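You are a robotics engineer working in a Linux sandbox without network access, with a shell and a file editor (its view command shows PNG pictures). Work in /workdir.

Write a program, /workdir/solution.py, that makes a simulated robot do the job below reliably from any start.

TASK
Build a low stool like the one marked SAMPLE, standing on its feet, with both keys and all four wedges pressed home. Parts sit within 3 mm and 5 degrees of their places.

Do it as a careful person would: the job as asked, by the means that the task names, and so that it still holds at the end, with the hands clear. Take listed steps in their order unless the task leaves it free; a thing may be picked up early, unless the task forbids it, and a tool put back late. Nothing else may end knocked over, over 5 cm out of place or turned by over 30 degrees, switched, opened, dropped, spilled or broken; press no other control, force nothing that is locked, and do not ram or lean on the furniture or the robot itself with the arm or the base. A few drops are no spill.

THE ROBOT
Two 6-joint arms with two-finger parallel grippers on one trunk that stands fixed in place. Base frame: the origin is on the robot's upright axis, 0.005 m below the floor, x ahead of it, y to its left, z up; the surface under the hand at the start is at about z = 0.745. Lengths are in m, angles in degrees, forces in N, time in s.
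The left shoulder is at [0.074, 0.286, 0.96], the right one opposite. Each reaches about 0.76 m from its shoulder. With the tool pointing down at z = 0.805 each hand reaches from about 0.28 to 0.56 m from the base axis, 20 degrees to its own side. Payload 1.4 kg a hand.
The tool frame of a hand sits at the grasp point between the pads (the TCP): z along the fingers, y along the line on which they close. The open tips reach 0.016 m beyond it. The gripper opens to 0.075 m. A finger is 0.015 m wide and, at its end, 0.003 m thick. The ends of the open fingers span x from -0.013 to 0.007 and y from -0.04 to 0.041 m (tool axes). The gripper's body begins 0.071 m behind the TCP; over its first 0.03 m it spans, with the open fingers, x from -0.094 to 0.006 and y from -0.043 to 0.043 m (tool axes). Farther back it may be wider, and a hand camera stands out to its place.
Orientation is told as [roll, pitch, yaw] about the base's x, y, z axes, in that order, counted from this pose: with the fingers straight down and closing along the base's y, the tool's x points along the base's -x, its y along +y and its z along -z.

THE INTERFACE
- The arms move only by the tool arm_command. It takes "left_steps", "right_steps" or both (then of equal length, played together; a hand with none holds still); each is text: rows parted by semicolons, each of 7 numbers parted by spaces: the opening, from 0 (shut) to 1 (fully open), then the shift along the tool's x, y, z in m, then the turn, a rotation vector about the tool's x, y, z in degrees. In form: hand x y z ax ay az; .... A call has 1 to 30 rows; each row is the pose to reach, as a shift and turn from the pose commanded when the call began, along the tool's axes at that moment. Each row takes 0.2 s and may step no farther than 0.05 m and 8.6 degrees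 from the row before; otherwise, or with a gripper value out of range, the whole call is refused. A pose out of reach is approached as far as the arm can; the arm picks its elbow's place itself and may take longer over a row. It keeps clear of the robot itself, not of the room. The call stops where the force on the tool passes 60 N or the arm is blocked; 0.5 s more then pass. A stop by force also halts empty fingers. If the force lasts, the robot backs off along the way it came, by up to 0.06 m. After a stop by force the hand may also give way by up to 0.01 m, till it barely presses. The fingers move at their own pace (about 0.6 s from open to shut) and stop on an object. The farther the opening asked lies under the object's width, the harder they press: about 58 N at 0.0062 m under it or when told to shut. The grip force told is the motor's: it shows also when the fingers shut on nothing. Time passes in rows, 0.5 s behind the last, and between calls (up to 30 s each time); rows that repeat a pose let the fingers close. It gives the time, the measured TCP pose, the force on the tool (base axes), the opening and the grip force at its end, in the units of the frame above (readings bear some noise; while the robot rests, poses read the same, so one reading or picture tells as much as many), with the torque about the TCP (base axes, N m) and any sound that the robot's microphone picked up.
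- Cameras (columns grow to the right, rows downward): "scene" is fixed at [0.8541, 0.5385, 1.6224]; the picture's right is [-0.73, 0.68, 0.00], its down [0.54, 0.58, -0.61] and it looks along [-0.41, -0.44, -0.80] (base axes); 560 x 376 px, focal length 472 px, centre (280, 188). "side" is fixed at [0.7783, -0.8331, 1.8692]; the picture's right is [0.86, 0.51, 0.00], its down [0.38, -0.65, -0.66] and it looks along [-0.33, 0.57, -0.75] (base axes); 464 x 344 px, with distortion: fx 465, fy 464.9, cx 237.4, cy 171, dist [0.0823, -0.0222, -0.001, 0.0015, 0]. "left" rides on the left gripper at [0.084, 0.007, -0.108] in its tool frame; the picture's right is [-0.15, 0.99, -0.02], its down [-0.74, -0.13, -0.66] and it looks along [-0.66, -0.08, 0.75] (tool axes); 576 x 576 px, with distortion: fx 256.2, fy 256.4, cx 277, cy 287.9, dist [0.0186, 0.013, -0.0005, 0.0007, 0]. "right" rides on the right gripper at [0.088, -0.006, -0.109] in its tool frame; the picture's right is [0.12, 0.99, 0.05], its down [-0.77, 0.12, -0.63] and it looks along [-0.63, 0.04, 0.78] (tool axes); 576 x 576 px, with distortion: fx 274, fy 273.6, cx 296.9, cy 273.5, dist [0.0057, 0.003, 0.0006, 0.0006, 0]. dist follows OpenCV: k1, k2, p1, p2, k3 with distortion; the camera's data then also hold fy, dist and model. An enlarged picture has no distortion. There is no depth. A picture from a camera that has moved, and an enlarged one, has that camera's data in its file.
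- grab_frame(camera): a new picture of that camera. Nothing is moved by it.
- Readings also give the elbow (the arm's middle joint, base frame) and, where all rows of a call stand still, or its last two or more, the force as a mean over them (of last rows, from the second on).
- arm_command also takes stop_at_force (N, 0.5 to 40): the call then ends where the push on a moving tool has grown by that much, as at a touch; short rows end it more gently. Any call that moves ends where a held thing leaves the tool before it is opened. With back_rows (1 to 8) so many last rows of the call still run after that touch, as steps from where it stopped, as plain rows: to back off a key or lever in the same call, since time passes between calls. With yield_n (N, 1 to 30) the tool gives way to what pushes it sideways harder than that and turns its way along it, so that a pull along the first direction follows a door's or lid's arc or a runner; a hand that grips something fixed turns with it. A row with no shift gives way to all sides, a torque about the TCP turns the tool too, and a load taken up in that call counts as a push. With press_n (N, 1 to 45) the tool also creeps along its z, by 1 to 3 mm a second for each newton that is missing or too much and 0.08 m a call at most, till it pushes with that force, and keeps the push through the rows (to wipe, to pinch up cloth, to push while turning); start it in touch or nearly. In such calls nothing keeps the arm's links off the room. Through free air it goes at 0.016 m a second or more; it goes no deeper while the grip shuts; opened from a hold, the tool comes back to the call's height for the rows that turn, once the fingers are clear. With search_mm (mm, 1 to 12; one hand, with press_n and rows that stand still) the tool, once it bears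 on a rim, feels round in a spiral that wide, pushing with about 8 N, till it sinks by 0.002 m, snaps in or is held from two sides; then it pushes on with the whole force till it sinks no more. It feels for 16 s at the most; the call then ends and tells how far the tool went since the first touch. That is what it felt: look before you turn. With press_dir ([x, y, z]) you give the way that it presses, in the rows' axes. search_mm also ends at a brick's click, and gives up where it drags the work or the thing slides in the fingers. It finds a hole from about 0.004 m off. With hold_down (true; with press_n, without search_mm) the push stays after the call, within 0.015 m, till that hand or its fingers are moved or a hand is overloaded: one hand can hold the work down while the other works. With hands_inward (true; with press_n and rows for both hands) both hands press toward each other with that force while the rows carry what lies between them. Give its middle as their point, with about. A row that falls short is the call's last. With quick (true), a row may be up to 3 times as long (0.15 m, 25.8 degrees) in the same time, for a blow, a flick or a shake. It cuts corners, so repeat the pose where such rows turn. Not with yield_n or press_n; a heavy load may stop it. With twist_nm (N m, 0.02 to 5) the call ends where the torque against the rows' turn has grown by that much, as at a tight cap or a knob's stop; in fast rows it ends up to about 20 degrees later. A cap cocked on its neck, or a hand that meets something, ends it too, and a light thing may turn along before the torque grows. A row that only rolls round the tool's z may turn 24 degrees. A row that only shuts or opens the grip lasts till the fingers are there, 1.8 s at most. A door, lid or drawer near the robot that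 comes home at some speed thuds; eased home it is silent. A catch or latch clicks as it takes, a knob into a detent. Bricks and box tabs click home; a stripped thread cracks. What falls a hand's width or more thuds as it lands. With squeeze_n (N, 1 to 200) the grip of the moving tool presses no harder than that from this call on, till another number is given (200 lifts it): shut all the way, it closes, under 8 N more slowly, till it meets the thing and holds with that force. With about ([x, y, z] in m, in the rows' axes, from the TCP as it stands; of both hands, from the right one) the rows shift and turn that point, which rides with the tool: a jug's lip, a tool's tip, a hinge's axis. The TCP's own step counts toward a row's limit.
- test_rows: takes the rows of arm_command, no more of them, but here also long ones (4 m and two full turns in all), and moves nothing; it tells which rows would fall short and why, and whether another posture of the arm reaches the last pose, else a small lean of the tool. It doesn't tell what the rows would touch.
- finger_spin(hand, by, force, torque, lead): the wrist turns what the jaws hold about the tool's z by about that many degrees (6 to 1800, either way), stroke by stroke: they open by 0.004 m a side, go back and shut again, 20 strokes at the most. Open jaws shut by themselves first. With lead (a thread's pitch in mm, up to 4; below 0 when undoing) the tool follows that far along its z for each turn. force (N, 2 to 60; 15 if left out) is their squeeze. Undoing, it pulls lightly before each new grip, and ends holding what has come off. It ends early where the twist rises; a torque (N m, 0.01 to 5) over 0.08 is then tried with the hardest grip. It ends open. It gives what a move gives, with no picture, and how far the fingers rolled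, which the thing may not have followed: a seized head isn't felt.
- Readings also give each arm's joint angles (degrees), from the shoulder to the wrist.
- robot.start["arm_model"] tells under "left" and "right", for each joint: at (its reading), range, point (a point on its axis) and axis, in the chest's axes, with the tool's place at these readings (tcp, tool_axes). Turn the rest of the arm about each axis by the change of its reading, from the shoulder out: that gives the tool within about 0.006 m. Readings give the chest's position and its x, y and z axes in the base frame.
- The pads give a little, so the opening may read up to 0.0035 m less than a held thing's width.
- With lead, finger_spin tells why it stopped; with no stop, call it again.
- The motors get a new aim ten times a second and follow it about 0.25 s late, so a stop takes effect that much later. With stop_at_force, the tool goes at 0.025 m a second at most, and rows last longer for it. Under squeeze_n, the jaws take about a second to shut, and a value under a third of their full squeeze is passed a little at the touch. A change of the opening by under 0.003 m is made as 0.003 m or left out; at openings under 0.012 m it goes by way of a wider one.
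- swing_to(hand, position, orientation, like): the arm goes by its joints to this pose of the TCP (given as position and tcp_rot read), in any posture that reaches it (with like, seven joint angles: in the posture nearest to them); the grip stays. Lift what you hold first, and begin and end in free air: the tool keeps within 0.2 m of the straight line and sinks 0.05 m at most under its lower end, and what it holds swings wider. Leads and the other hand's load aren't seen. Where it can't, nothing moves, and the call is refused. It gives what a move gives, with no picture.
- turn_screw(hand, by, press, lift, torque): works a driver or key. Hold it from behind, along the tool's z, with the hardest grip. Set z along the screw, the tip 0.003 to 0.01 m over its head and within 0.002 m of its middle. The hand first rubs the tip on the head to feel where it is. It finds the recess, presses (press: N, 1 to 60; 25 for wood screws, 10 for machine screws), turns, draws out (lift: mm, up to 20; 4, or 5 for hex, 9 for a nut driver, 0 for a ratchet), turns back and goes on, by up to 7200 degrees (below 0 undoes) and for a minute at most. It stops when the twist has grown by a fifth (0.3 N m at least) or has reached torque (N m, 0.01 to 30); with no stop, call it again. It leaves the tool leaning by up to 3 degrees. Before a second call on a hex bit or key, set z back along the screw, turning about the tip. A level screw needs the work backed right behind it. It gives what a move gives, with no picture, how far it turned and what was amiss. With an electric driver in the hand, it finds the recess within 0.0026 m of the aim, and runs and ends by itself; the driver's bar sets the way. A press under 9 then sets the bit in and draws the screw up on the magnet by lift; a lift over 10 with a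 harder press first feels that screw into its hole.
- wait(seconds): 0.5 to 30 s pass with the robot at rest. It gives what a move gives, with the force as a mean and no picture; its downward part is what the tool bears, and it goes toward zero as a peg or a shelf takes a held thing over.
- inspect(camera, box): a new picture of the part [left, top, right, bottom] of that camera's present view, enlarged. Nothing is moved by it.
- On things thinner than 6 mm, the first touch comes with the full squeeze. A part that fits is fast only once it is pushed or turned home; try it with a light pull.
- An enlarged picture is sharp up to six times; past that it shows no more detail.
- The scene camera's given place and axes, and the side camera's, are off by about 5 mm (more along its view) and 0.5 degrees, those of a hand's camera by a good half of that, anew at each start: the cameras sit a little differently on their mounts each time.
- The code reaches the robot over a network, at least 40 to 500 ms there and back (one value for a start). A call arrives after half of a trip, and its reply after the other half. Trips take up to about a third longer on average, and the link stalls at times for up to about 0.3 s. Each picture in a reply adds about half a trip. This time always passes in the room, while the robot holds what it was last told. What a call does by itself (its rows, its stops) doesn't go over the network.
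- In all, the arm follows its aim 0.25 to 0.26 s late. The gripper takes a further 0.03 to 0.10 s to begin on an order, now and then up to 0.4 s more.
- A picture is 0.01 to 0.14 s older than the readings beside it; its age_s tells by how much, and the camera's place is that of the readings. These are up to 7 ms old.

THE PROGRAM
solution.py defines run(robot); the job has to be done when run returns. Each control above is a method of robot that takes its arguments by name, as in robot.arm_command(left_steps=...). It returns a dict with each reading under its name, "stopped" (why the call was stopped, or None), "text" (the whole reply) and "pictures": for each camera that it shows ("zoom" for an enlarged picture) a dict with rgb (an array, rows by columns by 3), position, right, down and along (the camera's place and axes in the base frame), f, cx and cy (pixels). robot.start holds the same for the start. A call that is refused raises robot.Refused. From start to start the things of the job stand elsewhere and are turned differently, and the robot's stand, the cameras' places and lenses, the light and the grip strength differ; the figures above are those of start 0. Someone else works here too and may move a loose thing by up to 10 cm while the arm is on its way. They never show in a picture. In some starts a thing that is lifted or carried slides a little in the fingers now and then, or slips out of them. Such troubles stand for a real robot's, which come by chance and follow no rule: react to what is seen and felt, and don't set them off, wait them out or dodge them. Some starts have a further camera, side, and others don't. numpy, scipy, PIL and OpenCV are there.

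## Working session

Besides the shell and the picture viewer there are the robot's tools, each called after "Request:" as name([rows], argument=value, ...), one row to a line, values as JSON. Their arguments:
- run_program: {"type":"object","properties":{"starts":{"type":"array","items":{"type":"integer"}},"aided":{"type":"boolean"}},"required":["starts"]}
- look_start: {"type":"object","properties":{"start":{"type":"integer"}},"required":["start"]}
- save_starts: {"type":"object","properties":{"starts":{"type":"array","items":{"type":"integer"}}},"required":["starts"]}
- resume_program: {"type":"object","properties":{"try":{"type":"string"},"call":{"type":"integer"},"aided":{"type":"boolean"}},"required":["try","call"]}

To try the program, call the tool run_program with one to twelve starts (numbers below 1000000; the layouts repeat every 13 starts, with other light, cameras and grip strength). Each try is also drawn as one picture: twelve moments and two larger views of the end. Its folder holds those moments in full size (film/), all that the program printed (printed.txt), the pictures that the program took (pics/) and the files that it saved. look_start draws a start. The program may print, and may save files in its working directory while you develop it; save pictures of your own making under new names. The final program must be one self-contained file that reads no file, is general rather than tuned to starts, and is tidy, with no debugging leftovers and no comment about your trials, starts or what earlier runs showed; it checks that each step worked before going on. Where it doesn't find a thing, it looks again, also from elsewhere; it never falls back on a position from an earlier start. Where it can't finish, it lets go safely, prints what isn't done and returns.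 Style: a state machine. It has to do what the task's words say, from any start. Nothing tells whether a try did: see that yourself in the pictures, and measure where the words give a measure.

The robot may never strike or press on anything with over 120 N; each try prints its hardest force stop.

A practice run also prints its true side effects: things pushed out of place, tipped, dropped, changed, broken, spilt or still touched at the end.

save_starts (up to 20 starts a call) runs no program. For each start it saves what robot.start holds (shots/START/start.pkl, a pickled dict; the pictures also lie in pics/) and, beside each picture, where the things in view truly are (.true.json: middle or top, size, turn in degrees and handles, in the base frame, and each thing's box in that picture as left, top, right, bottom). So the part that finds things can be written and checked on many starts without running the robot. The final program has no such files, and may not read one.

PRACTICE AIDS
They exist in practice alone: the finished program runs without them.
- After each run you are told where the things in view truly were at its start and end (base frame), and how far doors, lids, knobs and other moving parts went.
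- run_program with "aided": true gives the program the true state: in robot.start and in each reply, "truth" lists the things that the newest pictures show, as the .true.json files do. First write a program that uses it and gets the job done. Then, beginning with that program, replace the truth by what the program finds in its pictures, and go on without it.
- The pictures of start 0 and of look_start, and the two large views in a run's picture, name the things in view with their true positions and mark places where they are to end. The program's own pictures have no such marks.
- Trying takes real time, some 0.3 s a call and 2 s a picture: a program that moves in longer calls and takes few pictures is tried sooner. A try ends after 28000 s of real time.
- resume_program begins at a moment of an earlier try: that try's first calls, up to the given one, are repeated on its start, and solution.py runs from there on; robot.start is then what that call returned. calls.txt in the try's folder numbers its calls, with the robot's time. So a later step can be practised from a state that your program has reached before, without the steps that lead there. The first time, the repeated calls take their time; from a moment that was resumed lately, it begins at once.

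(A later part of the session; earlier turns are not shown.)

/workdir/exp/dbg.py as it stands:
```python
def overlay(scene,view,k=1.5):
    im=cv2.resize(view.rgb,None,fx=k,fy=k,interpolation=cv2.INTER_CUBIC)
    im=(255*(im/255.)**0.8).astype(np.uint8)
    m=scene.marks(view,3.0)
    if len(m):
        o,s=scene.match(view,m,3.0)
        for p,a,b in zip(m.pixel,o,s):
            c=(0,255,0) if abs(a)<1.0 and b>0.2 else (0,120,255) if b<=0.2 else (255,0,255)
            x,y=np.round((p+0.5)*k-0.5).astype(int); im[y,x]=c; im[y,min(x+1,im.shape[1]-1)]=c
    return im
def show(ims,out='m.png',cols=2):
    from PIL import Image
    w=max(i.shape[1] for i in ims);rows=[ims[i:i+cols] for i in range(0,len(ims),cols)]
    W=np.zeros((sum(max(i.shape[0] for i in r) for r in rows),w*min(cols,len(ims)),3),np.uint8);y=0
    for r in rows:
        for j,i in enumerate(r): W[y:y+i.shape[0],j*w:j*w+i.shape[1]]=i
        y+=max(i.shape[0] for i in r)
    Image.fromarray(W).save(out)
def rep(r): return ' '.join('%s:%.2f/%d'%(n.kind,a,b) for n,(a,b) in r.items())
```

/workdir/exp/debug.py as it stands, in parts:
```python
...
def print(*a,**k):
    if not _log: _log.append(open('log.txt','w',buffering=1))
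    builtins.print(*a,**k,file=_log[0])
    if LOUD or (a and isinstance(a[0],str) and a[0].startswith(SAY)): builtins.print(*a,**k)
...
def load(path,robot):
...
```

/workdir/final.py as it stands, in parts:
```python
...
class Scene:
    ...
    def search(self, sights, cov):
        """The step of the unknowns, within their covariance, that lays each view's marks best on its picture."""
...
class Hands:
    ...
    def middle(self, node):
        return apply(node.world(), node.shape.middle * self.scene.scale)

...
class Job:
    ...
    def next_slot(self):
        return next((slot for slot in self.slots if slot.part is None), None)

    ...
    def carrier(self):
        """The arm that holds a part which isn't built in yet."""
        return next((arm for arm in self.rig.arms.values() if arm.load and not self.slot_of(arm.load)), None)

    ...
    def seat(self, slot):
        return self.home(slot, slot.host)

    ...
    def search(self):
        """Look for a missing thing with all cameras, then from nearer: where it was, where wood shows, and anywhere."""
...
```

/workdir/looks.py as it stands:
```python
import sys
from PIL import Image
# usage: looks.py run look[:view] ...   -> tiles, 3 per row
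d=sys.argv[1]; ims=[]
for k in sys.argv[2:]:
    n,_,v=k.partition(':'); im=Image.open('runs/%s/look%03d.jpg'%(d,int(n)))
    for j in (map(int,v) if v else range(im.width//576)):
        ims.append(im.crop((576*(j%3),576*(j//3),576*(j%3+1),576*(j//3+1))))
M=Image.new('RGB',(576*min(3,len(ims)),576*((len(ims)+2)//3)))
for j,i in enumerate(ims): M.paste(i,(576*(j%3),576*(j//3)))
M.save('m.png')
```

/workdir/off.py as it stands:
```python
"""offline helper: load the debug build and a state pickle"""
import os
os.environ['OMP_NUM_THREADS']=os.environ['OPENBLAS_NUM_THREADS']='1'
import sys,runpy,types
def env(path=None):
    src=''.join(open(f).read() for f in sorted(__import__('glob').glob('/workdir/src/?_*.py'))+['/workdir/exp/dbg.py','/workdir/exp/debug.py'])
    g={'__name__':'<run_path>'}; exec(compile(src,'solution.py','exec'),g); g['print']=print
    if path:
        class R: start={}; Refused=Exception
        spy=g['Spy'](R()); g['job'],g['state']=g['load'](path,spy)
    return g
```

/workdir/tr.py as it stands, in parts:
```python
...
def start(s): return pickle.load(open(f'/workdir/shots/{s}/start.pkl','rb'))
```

View /workdir/m2.png

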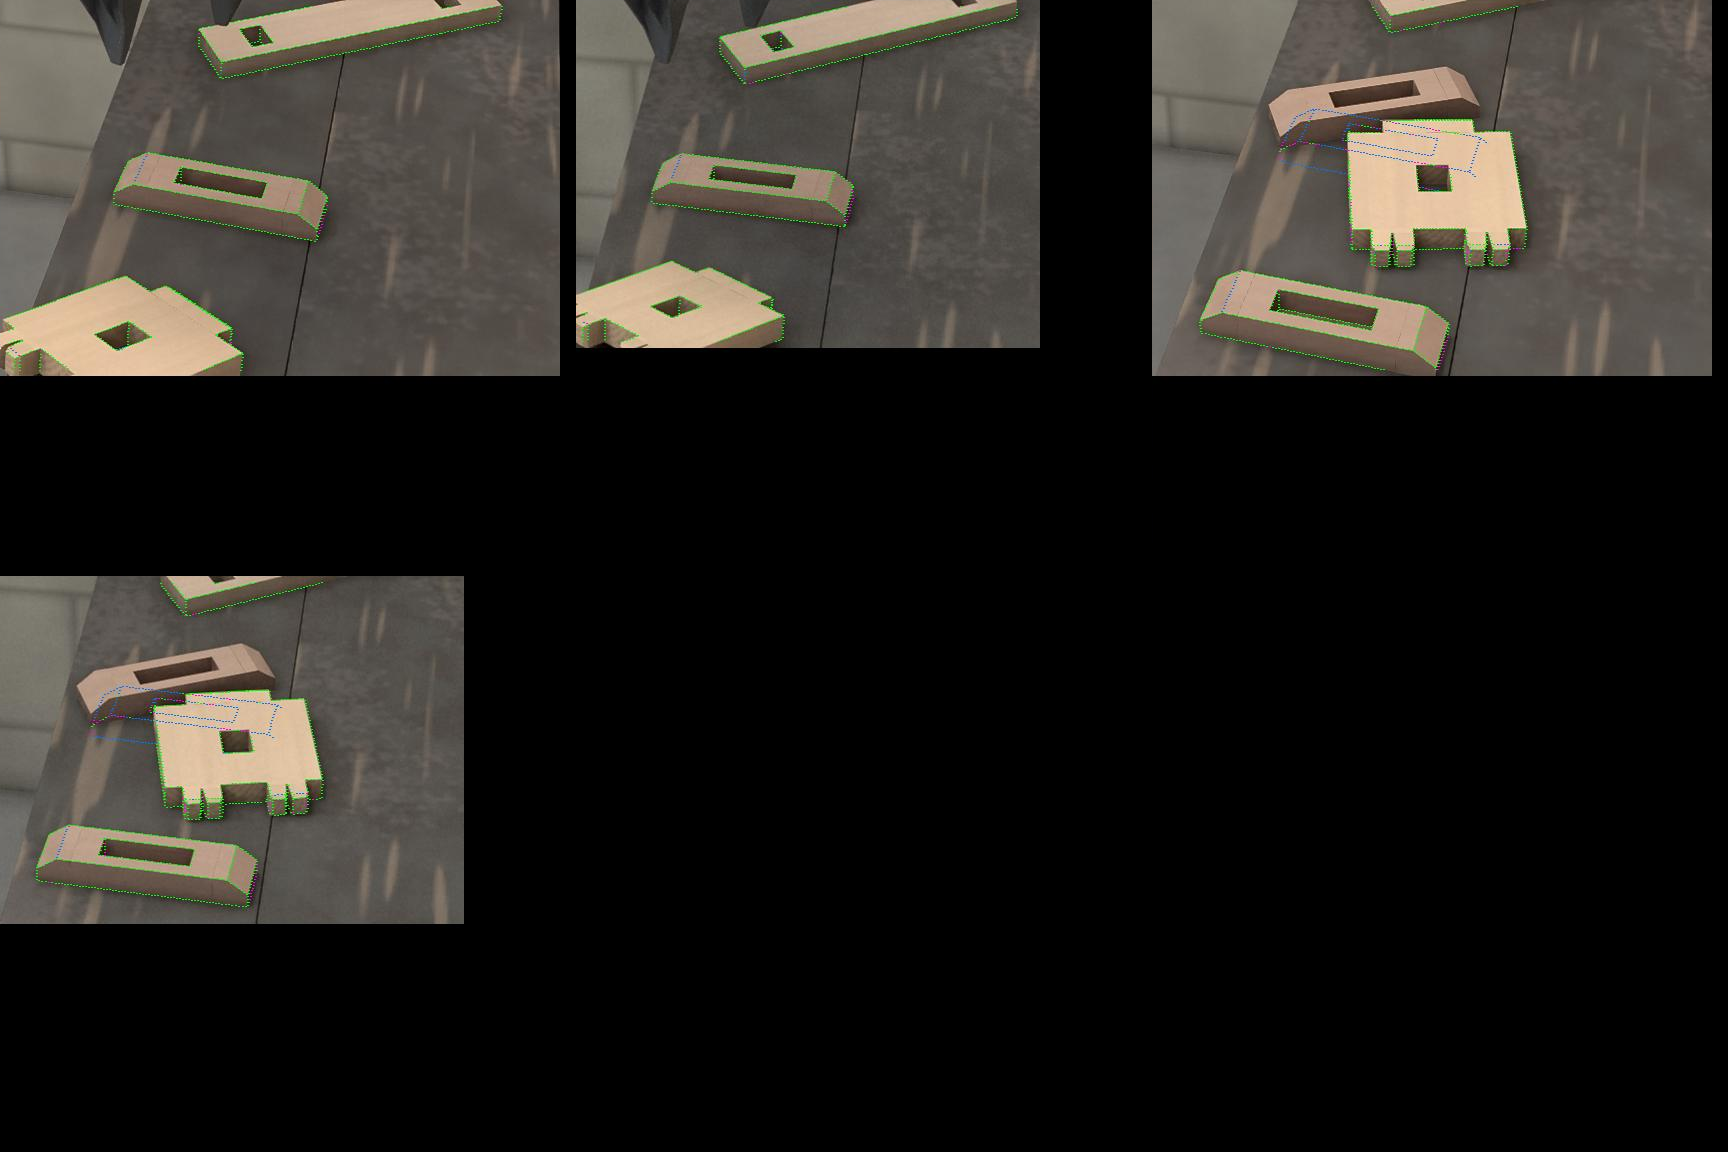

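View /workdir/m.png

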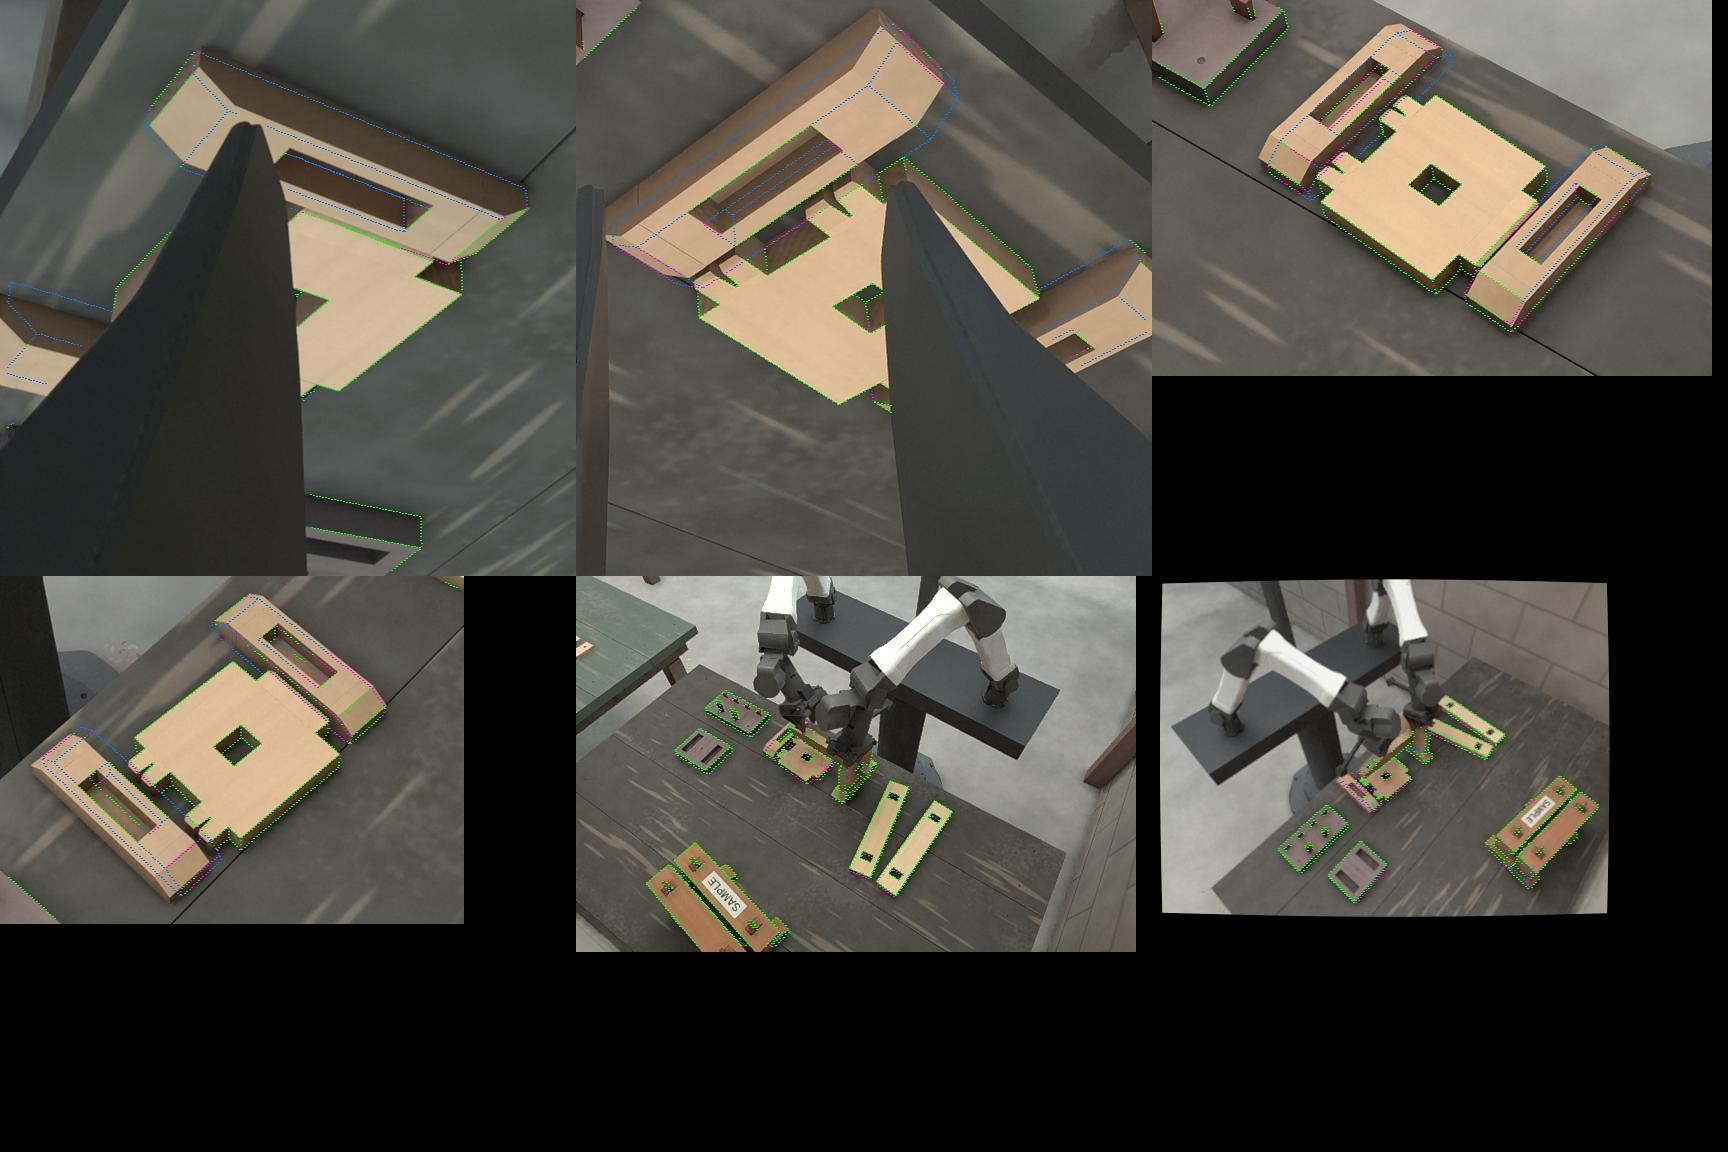

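```bash
cd /workdir; cat > t90.py <<'E'
import off,sys,glob,re,numpy as np
for n in range(200,212):
    log=open('runs/095_start%d/log.txt'%n).read()
    for m in re.finditer(r'INJECT (\d+) (\w+) travel ([\d.]+) height (\d+) \[(\d+)\]',log):
        c=int(m[5])+2
        g=off.env('runs/095_start%d/state_%03d.pkl'%(n,c)); job=g['job']; pl=job.planner; arm=job.carrier()
        mid=job.hands.middle(arm.load); E=g['inv'](pl.edge)
        src=g['apply'](arm.source,arm.load.shape.middle); dst=job.seat(job.next_slot())[:3,3]
        after=re.search(r'!! found (.*)',log[m.end():])
        nxt=re.search(r'INJECT',log[m.end():])
        print(n,m[2],m[3],'h',m[4],arm.hand,'src',(g['apply'](E,src)[:2]*1000).round(),'drop',(g['apply'](E,mid)[:2]*1000).round(),'dst',(g['apply'](E,dst)[:2]*1000).round(),after[1][:70] if after and (not nxt or after.start()<nxt.start()) else '-')
E
python3 t90.py
```

```text
200 end 0.7 h 128 right src [ 23. 253.] drop [-134.  149.] dst [-176.  126.] end moved 87 turned 99 up [-96.6 -25.9   0.8] low -0 [228]
201 foot 0.7 h 121 right src [-308.  263.] drop [-427.  137.] dst [-436.  121.] foot moved 5 turned 1 up [ -0.  -0. 100.] low -0 [79]
201 stretcher 0.65 h 99 right src [-166.  252.] drop [-218.  194.] dst [-344.  124.] stretcher moved 159 turned 96 up [ -0. 100.   0.] low 0 [210]
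201 board 0.7 h 208 right src [110. 330.] drop [-277.  236.] dst [-348.  159.] board moved 44 turned 11 up [  0.   0. 100.] low -0 [665]
202 stretcher 0.5 h 71 right src [-140.  200.] drop [-193.  108.] dst [-303.  105.] -
203 end 0.65 h 81 right src [-52. 254.] drop [-315.  153.] dst [-373.  103.] end moved 101 turned 84 up [-97.2  13.2  19.5] low 0 [134]
204 end 0.8 h 81 right src [-53. 255.] drop [-374.  100.] dst [-371.  101.] end moved 44 turned 90 up [-100.   -0.    0.] low -0 [141]
205 foot 0.6 h 81 left src [-819.  289.] drop [-350.  278.] dst [-148.  102.] foot moved 6 turned 2 up [ -0.  -0. 100.] low 0 [95]
205 key 0.8 h 219 right src [-24. 125.] drop [-355.   99.] dst [-341.   93.] -
206 stretcher 0.3 h 203 right src [120. 189.] drop [140. 168.] dst [-297.   98.] stretcher moved 3 turned 1 up [  0.  -0. 100.] low -0 [164]
206 key 0.3 h 224 right src [-25. 123.] drop [-86. 148.] dst [-404.  103.] key moved 47 turned 104 up [  0. 100.   0.] low 0 [326]
206 wedge 0.8 h 176 right src [-69.  70.] drop [-351.   84.] dst [-392.   71.] -
207 end 0.5 h 84 right src [-54. 254.] drop [-249.  174.] dst [-345.   96.] -
208 end 0.3 h 49 right src [ 23. 256.] drop [-59. 238.] dst [-219.  131.] end moved 33 turned 91 up [-100.    -0.    -0.1] low 22 [240]
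208 board 0.5 h 193 right src [ 93. 320.] drop [-110.  302.] dst [-319.  152.] board moved 17 turned 38 up [ 0.  41.9 90.8] low 0 [851]
208 wedge 0.85 h 172 right src [22. 71.] drop [-218.   98.] dst [-218.   98.] -
209 end 0.85 h 123 right src [ 22. 253.] drop [-193.  131.] dst [-202.  126.] end moved 123 turned 118 up [100.   0.   0.] low -0 [225]
209 key 0.85 h 99 right src [ 32. 122.] drop [-139.  140.] dst [-189.  125.] key moved 11 turned 90 up [-99.8  -0.    6.3] low 0 [547]
209 wedge 0.6 h 174 right src [23. 70.] drop [-85. 106.] dst [-205.  102.] wedge moved 30 turned 113 up [-0.6 99.8  6.5] low 20 [971]
210 end 0.3 h 78 right src [-51. 253.] drop [-128.  223.] dst [-322.   88.] end moved 73 turned 111 up [ 89.3 -45.   -2.9] low 0 [213]
210 stretcher 0.8 h 175 right src [-169.  334.] drop [-142.  140.] dst [-234.   93.] stretcher moved 87 turned 90 up [10.1 99.5 -0.4] low -0 [321]
210 wedge 0.4 h 177 right src [66. 71.] drop [34. 91.] dst [-146.  125.] wedge moved 27 turned 112 up [-0.3 99.8  7. ] low 21 [1314]
211 foot 0.5 h 82 left src [-773.  234.] drop [-517.  229.] dst [-337.  100.] foot moved 40 turned 90 up [-100.   -0.    0.] low -0 [77]
211 end 0.5 h 131 right src [ 24. 254.] drop [-70. 224.] dst [-158.  114.] end moved 155 turned 108 up [100.   0.  -0.] low -0 [271]
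211 wedge 0.5 h 211 right src [-69.  69.] drop [-98. 105.] dst [-327.   65.] wedge moved 123 turned 119 up [-0.3 99.7  7.2] low 21 [1024]
```

```bash
cd /workdir; awk '/INJECT/{f=1} f' runs/095_start200/log.txt | grep -v 'trial\|^     *end\|STATE next_step\|cs     low: $' | sed 's/real.*//' | cut -c1-190 | sed -n 12,100p
```

```text
  look 64 [216] csLR   l:chi0/0.3mm r:chi0/0.1mm   low: wedge:0.45/11 wedge:0.37/12
  spots [[ 485.  -246.1  752.4]
 [ 395.8 -238.8  807.1]
 [ 493.4 -246.8  752.4]
 [ 496.4 -248.8  752.4]
 [ 523.3 -247.5  752.4]
 [ 299.5  -67.9  752.4]
 [ 301.7  -37.5  752.4]
 [ 805.1 -361.4  752.4]
 [ 323.4  204.   737.4]]
  look 65 [222] RLRcs   l:chi1/0.4mm r:chi0/0.3mm   low: wedge:0.53/15
  look 66 [228] RLRcs   l:chi0/0.2mm r:chi1/0.7mm   low: 
  look 67 [228] RLRcs end 0.93/790 e[-0.8 -1.2  1.1] z0.0 t90  l:chi0/0.0mm r:chi0/0.0mm   low: 
!! found end moved 87 turned 99 up [-96.6 -25.9   0.8] low -0 [228]
STATE level_stretcher call 230 
  look 69 [234] LLcs stretcher 0.93/419 e[-1.2 -1.3  1.3] z56.0 t0  l:chi1/0.2mm   low: wedge:0.18/15 wedge:0.04/10 wedge:0.15/12
   tip miss [-0.1 -0.4  1.1]
STATE fetch_part call 236 
STATE shift_part call 236 
 PLAN end right at [ -2.8 -35.5  55.6] close y tilt -90 to [ 558.9 -112.4  746.8] -89
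  look 71 [238] R end 0.91/141 e[-0.7 -1.2  1.1] z0.0 t90  r:chi4/0.3mm   low: wedge:0.31/10 wedge:0.44/13
  look 72 [240] R end 0.90/167 e[-0.7 -1.2  1.1] z0.0 t90  r:chi2/0.8mm   low: wedge:0.12/16
  look 73 [244] R end 0.89/184 e[-0.9 -1.5  1.3] z44.0 t90  r:chi1/0.6mm   low: wedge:0.41/10 wedge:0.52/13
  look 74 [246] R end 0.93/187 e[-1.  -1.5  0.8] z33.0 t91  r:chi5/2.4mm   low: 
  look 75 [254] R end 0.92/146 e[-0.9 -1.4  0.8] z0.0 t90  r:chi3/1.2mm   low: 
STATE fetch_part call 256 
 PLAN end right at [  2.5  32.  114. ] close y tilt -50 to [ 377.3 -190.4  759.9] -87
  look 77 [258] R end 0.89/108 e[-0.8 -1.4  0.8] z0.0 t90  r:chi4/1.5mm   low: 
  look 78 [260] R end 0.93/97 e[-0.8 -1.3  0.8] z0.0 t90  r:chi1/0.9mm   low: 
   >> [263] stopped in row 5 (right hand): the held thing left the tool; the commanded pose is now the measured one
Setback in fetch_part: stopped in row 5 (right hand): the held thing left the tool; the commanded pose is now the measured one
!! [263] stopped in row 5 (right hand): the held thing left the tool; the commanded pose is now the ['fetch_part', 'fetch', 'glide'] ['end', 'end']
STATE recover call 263 
  look 79 [269] LRcs end 0.87/208 e[-0.8 -1.2  0.8] z8.0 t2  l:chi2/0.6mm r:chi0/0.5mm   low: end:0.08/128
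!! lost end [272]
STATE search call 275 
  look 81 [280] csLR   l:chi0/0.3mm r:chi2/0.6mm   low: wedge:0.44/10 wedge:0.48/12
  look 82 [284] LRcs   l:chi0/0.1mm r:chi0/0.1mm   low: 
  spots [[ 561.4 -168.6  746.7]
 [ 481.7 -332.5  737.3]
 [ 299.5  -67.1  752.3]
 [ 301.4  -38.4  752.3]
 [ 805.  -361.   752.3]]
!! found end moved 1 turned 0 up [100.   0.   0.] low -0 [284]
STATE level_stretcher call 286 
  look 84 [291] LLRcs stretcher 0.94/540 e[-1.3 -1.   0.9] z56.0 t0  l:chi0/0.2mm r:chi0/0.1mm   low: wedge:0.10/14 wedge:0.25/11 wedge:0.11/11
   tip miss [ 0.  -0.2  0.7]
STATE fetch_part call 293 
 PLAN end right at [  2.5  32.  114. ] close y tilt -50 to [ 377.3 -190.3  759.9] -87
  look 86 [295] R end 0.04/108 e[-39.6  72.5   0.7] z0.0 t90  r:chi1/0.5mm   low: 
Setback in fetch_part: the end isn't where it should be
!! [295] the end isn't where it should be ['fetch_part', 'fetch', 'take'] ['end']
STATE recover call 295 
  look 87 [300] Lcs end 0.83/196 e[-1.  -1.   0.6] z8.0 t2  l:chi1/0.4mm   low: end:0.07/61
!! lost end [302]
STATE search call 304 
  look 89 [309] csLR   l:chi1/0.4mm r:chi2/0.6mm   low: wedge:0.49/10 wedge:0.48/12
  look 90 [313] LRcs   l:chi0/0.1mm r:chi0/0.0mm   low: 
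  spots [[ 600.2 -241.9  746.7]
 [ 805.  -361.   752.2]
 [ 299.6  -66.1  752.2]
 [ 301.4  -38.6  752.2]
 [ 606.5  207.   737.2]]
!! found end moved 83 turned 0 up [-100.   -0.    0.] low -0 [313]
STATE level_stretcher call 315 
  look 92 [320] LLRcs stretcher 0.94/560 e[-1.3 -0.8  0.8] z56.0 t0  l:chi1/0.2mm r:chi1/0.1mm   low: wedge:0.24/14 wedge:0.08/11 wedge:0.13/10
   tip miss [-0.1  0.   0.6]
STATE fetch_part call 322 
STATE shift_part call 322 
 PLAN end right at [ -2.8 -35.5  55.6] close y tilt -82 to [ 558.9 -112.4  746.7] -89
  look 94 [324] R end 0.94/169 e[-0.7 -0.9  0.7] z0.0 t90  r:chi1/0.9mm   low: 
  look 95 [326] R end 0.94/194 e[-0.7 -0.9  0.7] z0.0 t90  r:chi1/0.5mm   low: 
  look 96 [330] R end 0.93/190 e[-1.  -1.3  1.1] z40.0 t90  r:chi2/1.2mm   low: 
  look 97 [332] R end 0.91/193 e[-0.9 -1.1  1.5] z39.0 t90  r:chi1/1.1mm   low: 
  look 98 [340] R end 0.93/190 e[-0.7 -0.8  0.6] z0.0 t90  r:chi3/1.2mm   low: 
STATE fetch_part call 342 
 PLAN end right at [  2.5  32.  114. ] close y tilt -50 to [ 377.2 -190.1  759.8] -87
  look 100 [344] R end 0.90/113 e[-0.7 -0.8  0.6] z0.0 t90  r:chi2/0.5mm   low: 
  look 101 [346] R end 0.89/97 e[-0.7 -0.8  0.7] z0.0 t90  r:chi3/0.4mm   low: 
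  look 102 [352] R end 0.89/76 e[-1.1 -1.3  0.6] z42.0 t89  r:chi0/0.6mm   low: 
STATE set_end call 354 
   MOVED end in right tool 0.64->0.90/71 [-6.6  0.1  0.2] [0.  3.1 0.1] shoved
  look 104 [357] R end 0.90/72 e[-1.1 -0.6  0.8] z38.0 t3 | foot 0.73/14 e[-0.8 -1.   0.5] z0.0 t0  r:chi4/1.1mm   low: wedge:0.13/10 wedge:0.11/14
  look 105 [362] RLcs end 0.94/259 e[-1.  -1.4  0.5] z26.0 t0 | foot 0.81/279 e[-0.8 -1.   0.5] z0.0 t0  l:chi2/0.3mm r:chi3/1.2mm   low: wedge:0.18/7 wedge:0.12/13
  look 106 [365] R end 0.88/70 e[-0.9 -1.4  1.2] z9.0 t0 | foot 0.77/13 e[-1.  -1.   0.5] z0.0 t0  r:chi7/1.1mm   low: wedge:0.11/13 wedge:0.17/12
  look 107 [369] R end 0.88/49 e[-0.7 -1.3  0.5] z6.0 t0  r:chi4/0.7mm   low: wedge:0.19/11
STATE thread_second_end call 371 
 PLAN end right at [ 0.   0.  84.8] close x tilt 8 to [ 380.  -171.9  759.7] -90
  look 109 [373] R end 0.86/75 e[-0.6 -1.3  0.5] z6.0 t0  r:chi1/0.7mm   low: wedge:0.05/10 wedge:0.13/17
```

```bash
cd /workdir; awk '/STATE thread_second_end call 371/{f=1} f' runs/095_start200/log.txt | grep -v 'trial\|^     *end\|STATE next_step\|cs     low: $' | sed 's/real.*//; s/wedge:[0-9./]* *//g' | cut -c1-210 | sed -n 1,48p
```

```text
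STATE thread_second_end call 371 
 PLAN end right at [ 0.   0.  84.8] close x tilt 8 to [ 380.  -171.9  759.7] -90
  look 109 [373] R end 0.86/75 e[-0.6 -1.3  0.5] z6.0 t0  r:chi1/0.7mm   low: 
  look 110 [375] R end 0.85/89 e[-0.7 -1.3  0.6] z6.0 t0  r:chi10/1.1mm   low: 
  look 111 [383] RLRcs end 0.91/498 e[-0.8 -1.   1. ] z9.0 t1 | stretcher 0.95/449 e[-1.4 -0.4  0.6] z56.0 t0  l:chi1/0.3mm r:chi2/0.9mm   low: 
  look 112 [387] RL end 0.88/91 e[-1.4 -1.1  0.9] z9.0 t1 | stretcher 0.93/201 e[-1.2 -1.2  0.7] z56.0 t0  l:chi1/0.3mm r:chi3/1.1mm   low: 
   thread 0 [43.8  0.4 -0.6] [-0.2 -0.6 -0.2] [-3.6 -2.1 -1.4] [ 0.1  0.  -0.9]
   MOVED end in right tool 0.76->0.87/91 [-0.3  0.1 -0.1] [0.  0.1 0.1] shoved
   MOVED stretcher in end 0.74->0.99/195 [-0.5  1.4 -0.1] [ 0.4 -0.2  0.4] shoved
  look 113 [390] RL end 0.90/92 e[-1.8 -0.9  0.8] z10.0 t0 | stretcher 0.99/196 e[-0.6 -0.7  0.7] z56.0 t0  l:chi0/0.1mm r:chi0/0.3mm   low: 
   thread 0 [34.8 -0.3 -0.1] [-0.1 -0.1 -0.5] [-3.4 -2.3 -1.1] [ 0.1  0.  -0.9]
STATE close_frame call 390 
   closed [array([-3.5,  5.5, -1.9]), array([ 3.9,  0.8, -1.7])] [array([-0.4, -0.7, -0.2]), array([0.1, 1.6, 0. ])]
   closed [array([ 3.4, -0.4,  0.6]), array([ 0.9, -0.2, -0.4])] [array([-0.3, -1. , -0.2]), array([0.1, 1.7, 0.2])]
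   closed [array([ 3.9, -3. ,  6.8]), array([-3.1, -1. ,  2.3])] [array([ 0.1, -0.8, -0. ]), array([-0. ,  1.4,  0.3])]
  look 114 [395] LR end 0.81/113 e[-1.1 -1.4  1. ] z6.0 t1 | end 0.84/100 e[-1.  -1.   0.8] z6.0 t2  l:chi1/0.6mm r:chi3/1.0mm   low: 
   gaps [ 0.7 -0.1]
  look 115 [403] LRcs end 0.86/236 e[-1.2 -1.   0.4] z6.0 t0 | stretcher 0.95/259 e[-1.5 -0.4  1.1] z53.0 t0 | end 0.87/237 e[-1.  -0.8  0.5] z6.0 t0  l:chi1/0.5mm r:chi6/1.2mm   low: 
   gaps [-0.1 -0. ]
STATE fetch_part call 405 
 PLAN key right at [ 0.   0.  51.8] close y tilt 8 to [380.1   2.4 815.3] -90
  look 117 [408] R key 0.86/14 e[-1.7 -0.8  1. ] z4.0 t0  r:chi1/0.6mm   low: 
  look 118 [410] R key 0.84/17 e[-1.7 -0.8  1. ] z4.0 t0  r:chi1/0.4mm   low: 
  look 119 [418] RLRcs key 0.96/185 e[-1.1 -1.   0.5] z49.0 t0  l:chi0/0.3mm r:chi1/0.6mm   low: 
STATE start_pin call 420 
  look 121 [426] RLRcs key 0.93/167 e[-1.5 -1.   0.8] z101.0 t3 | stretcher 0.90/287 e[-1.5 -0.4  1.1] z53.0 t0  l:chi1/0.4mm r:chi1/0.8mm   low: 
  look 122 [432] RLRcs key 0.89/99 e[-2.6 -0.3  4.1] z89.0 t9 | stretcher 0.91/363 e[-1.5 -0.4  5.2] z53.0 t0  l:chi17/4.0mm r:chi13/2.6mm   low: 
   >> [434] right hand out of reach, approached as far as the arm can: row 1 (row 1: joint 4 at its end (1 is at the shoulder); short by 0.005 m and 1.0 degrees)
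   lined up 11 [-3.5  0.1  1.9] [5.1 4.8 0.7]
   slid [-1.4  6.3 -3.3] [4.9 4.8 7.1]
   straight [ 2.2 -1.5 -6.4] [4.5 4.  3.7]
   seen [  6.6 -14.   -3.3]
  look 123 [445] RLRcs stretcher 0.03/357 e[6.9 4.2 3.2] z52.0 t1 | key 0.50/85 e[-1.9 -1.2  4.7] z84.0 t4  l:chi2/0.4mm r:chi3/1.6mm   low: foot:0.17/367 end:0.08/719 foot:0.00/37 end:0.47/24
   seen [  6.6 -13.1  -3. ]
   stirred
   MOVED key in right tool 0.37->0.53/129 [0.4 0.1 2.5] [ 0.2 -0.2  0.1] slid_down
  look 124 [456] RLRcs key 0.53/157 e[-2.1 -0.5  6.9] z90.0 t9 | stretcher 0.03/360 e[ 5.1  0.3 -1.8] z55.0 t5  l:chi3/0.4mm r:chi3/1.0mm   low: end:0.09/787 end:0.00/9
Setback in start_pin: the stretcher isn't where it should be
!! [456] the stretcher isn't where it should be ['start_pin', 'line_up', 'watch'] ['key']
STATE recover call 456 
   seen [  4.9 -23.8   6.1]
  look 125 [465] RLRcs stretcher 0.05/344 e[15.1  4.3 -0.8] z53.0 t4 | key 0.65/95 e[-1.9  0.1  9.7] z90.0 t7  l:chi3/0.6mm r:chi1/0.6mm   low: foot:0.13/312 end:0.07/709 foot:0.04/49 end:0.19/58
   seen [  5.  -23.3   8.3]
  look 126 [470] RRcs key 0.60/82 e[-1.  -0.7  9.7] z90.0 t11  r:chi2/1.0mm   low: stretcher:0.22/253 foot:0.11/108 end:0.09/626 foot:0.00/9 end:0.00/16
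  look 127 [472] cs     low: end:0.49/32
STATE start_pin call 472 
  look 128 [478] RLRcs key 0.46/174 e[-1.1 -0.4  9. ] z98.0 t5 | stretcher 0.07/292 e[ 7.1 -0.4 -3.5] z50.0 t5  l:chi1/0.3mm r:chi1/0.6mm   low: foot:0.19/107 end:0.09/687 foot:0.50/39 end:0.10/59
Setback in start_pin: the key isn't where it should be
```

```bash
cd /workdir; python3 looks.py 095_start200 122:0123 123:13; grep -n '^4[234][0-9] ' runs/095_start200/readings.txt | cut -c1-150
```

```text
188:421 arm_command rows [('r', 23)] r p[373.7  20.  903.7] F[-3.7 -4.3 -1.4] w8.4 g60
189:427 arm_command rows [('r', 6)] r p[391.7  19.6 891.1] F[-4.8 -3.8 -1.3] w8.4 g60
190:433 arm_command rows [('r', 3)] r p[388.5  18.9 890.5] F[4.8 5.  2.7] w8.4 g60
191:434 arm_command rows [('r', 3)] r p[388.5  18.9 890.5] F[4.7 4.7 2.3] w8.4 g60
192:435 arm_command rows [('r', 3)] r p[389.8  18.1 891.2] F[-0.9 -0.2 -0.9] w8.4 g60
193:436 arm_command rows [('r', 3)] r p[386.1  14.3 890.6] F[5.1 4.8 0.7] w8.4 g60
194:437 arm_command rows [('r', 18)] r p[391.9  12.8 886. ] F[4.9 4.8 7.1] w8.4 g60
195:438 arm_command rows [('r', 10)] r p[371.7  11.7 884.2] F[4.5 4.  3.7] w8.4 g60
196:439 arm_command rows [('r', 6)] r p[364.9   9.3 886.1] F[-0.7 -1.2 -2.4] w8.4 g61
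197:440 arm_command rows [('r', 6)] r p[360.8   8.2 886.9] F[ 0.2 -0.4 -2.3] w8.4 g60
198:446 arm_command rows [('r', 6)] r p[349.4   9.1 894.1] F[ 3.1  4.1 -1.7] w8.4 g60
```

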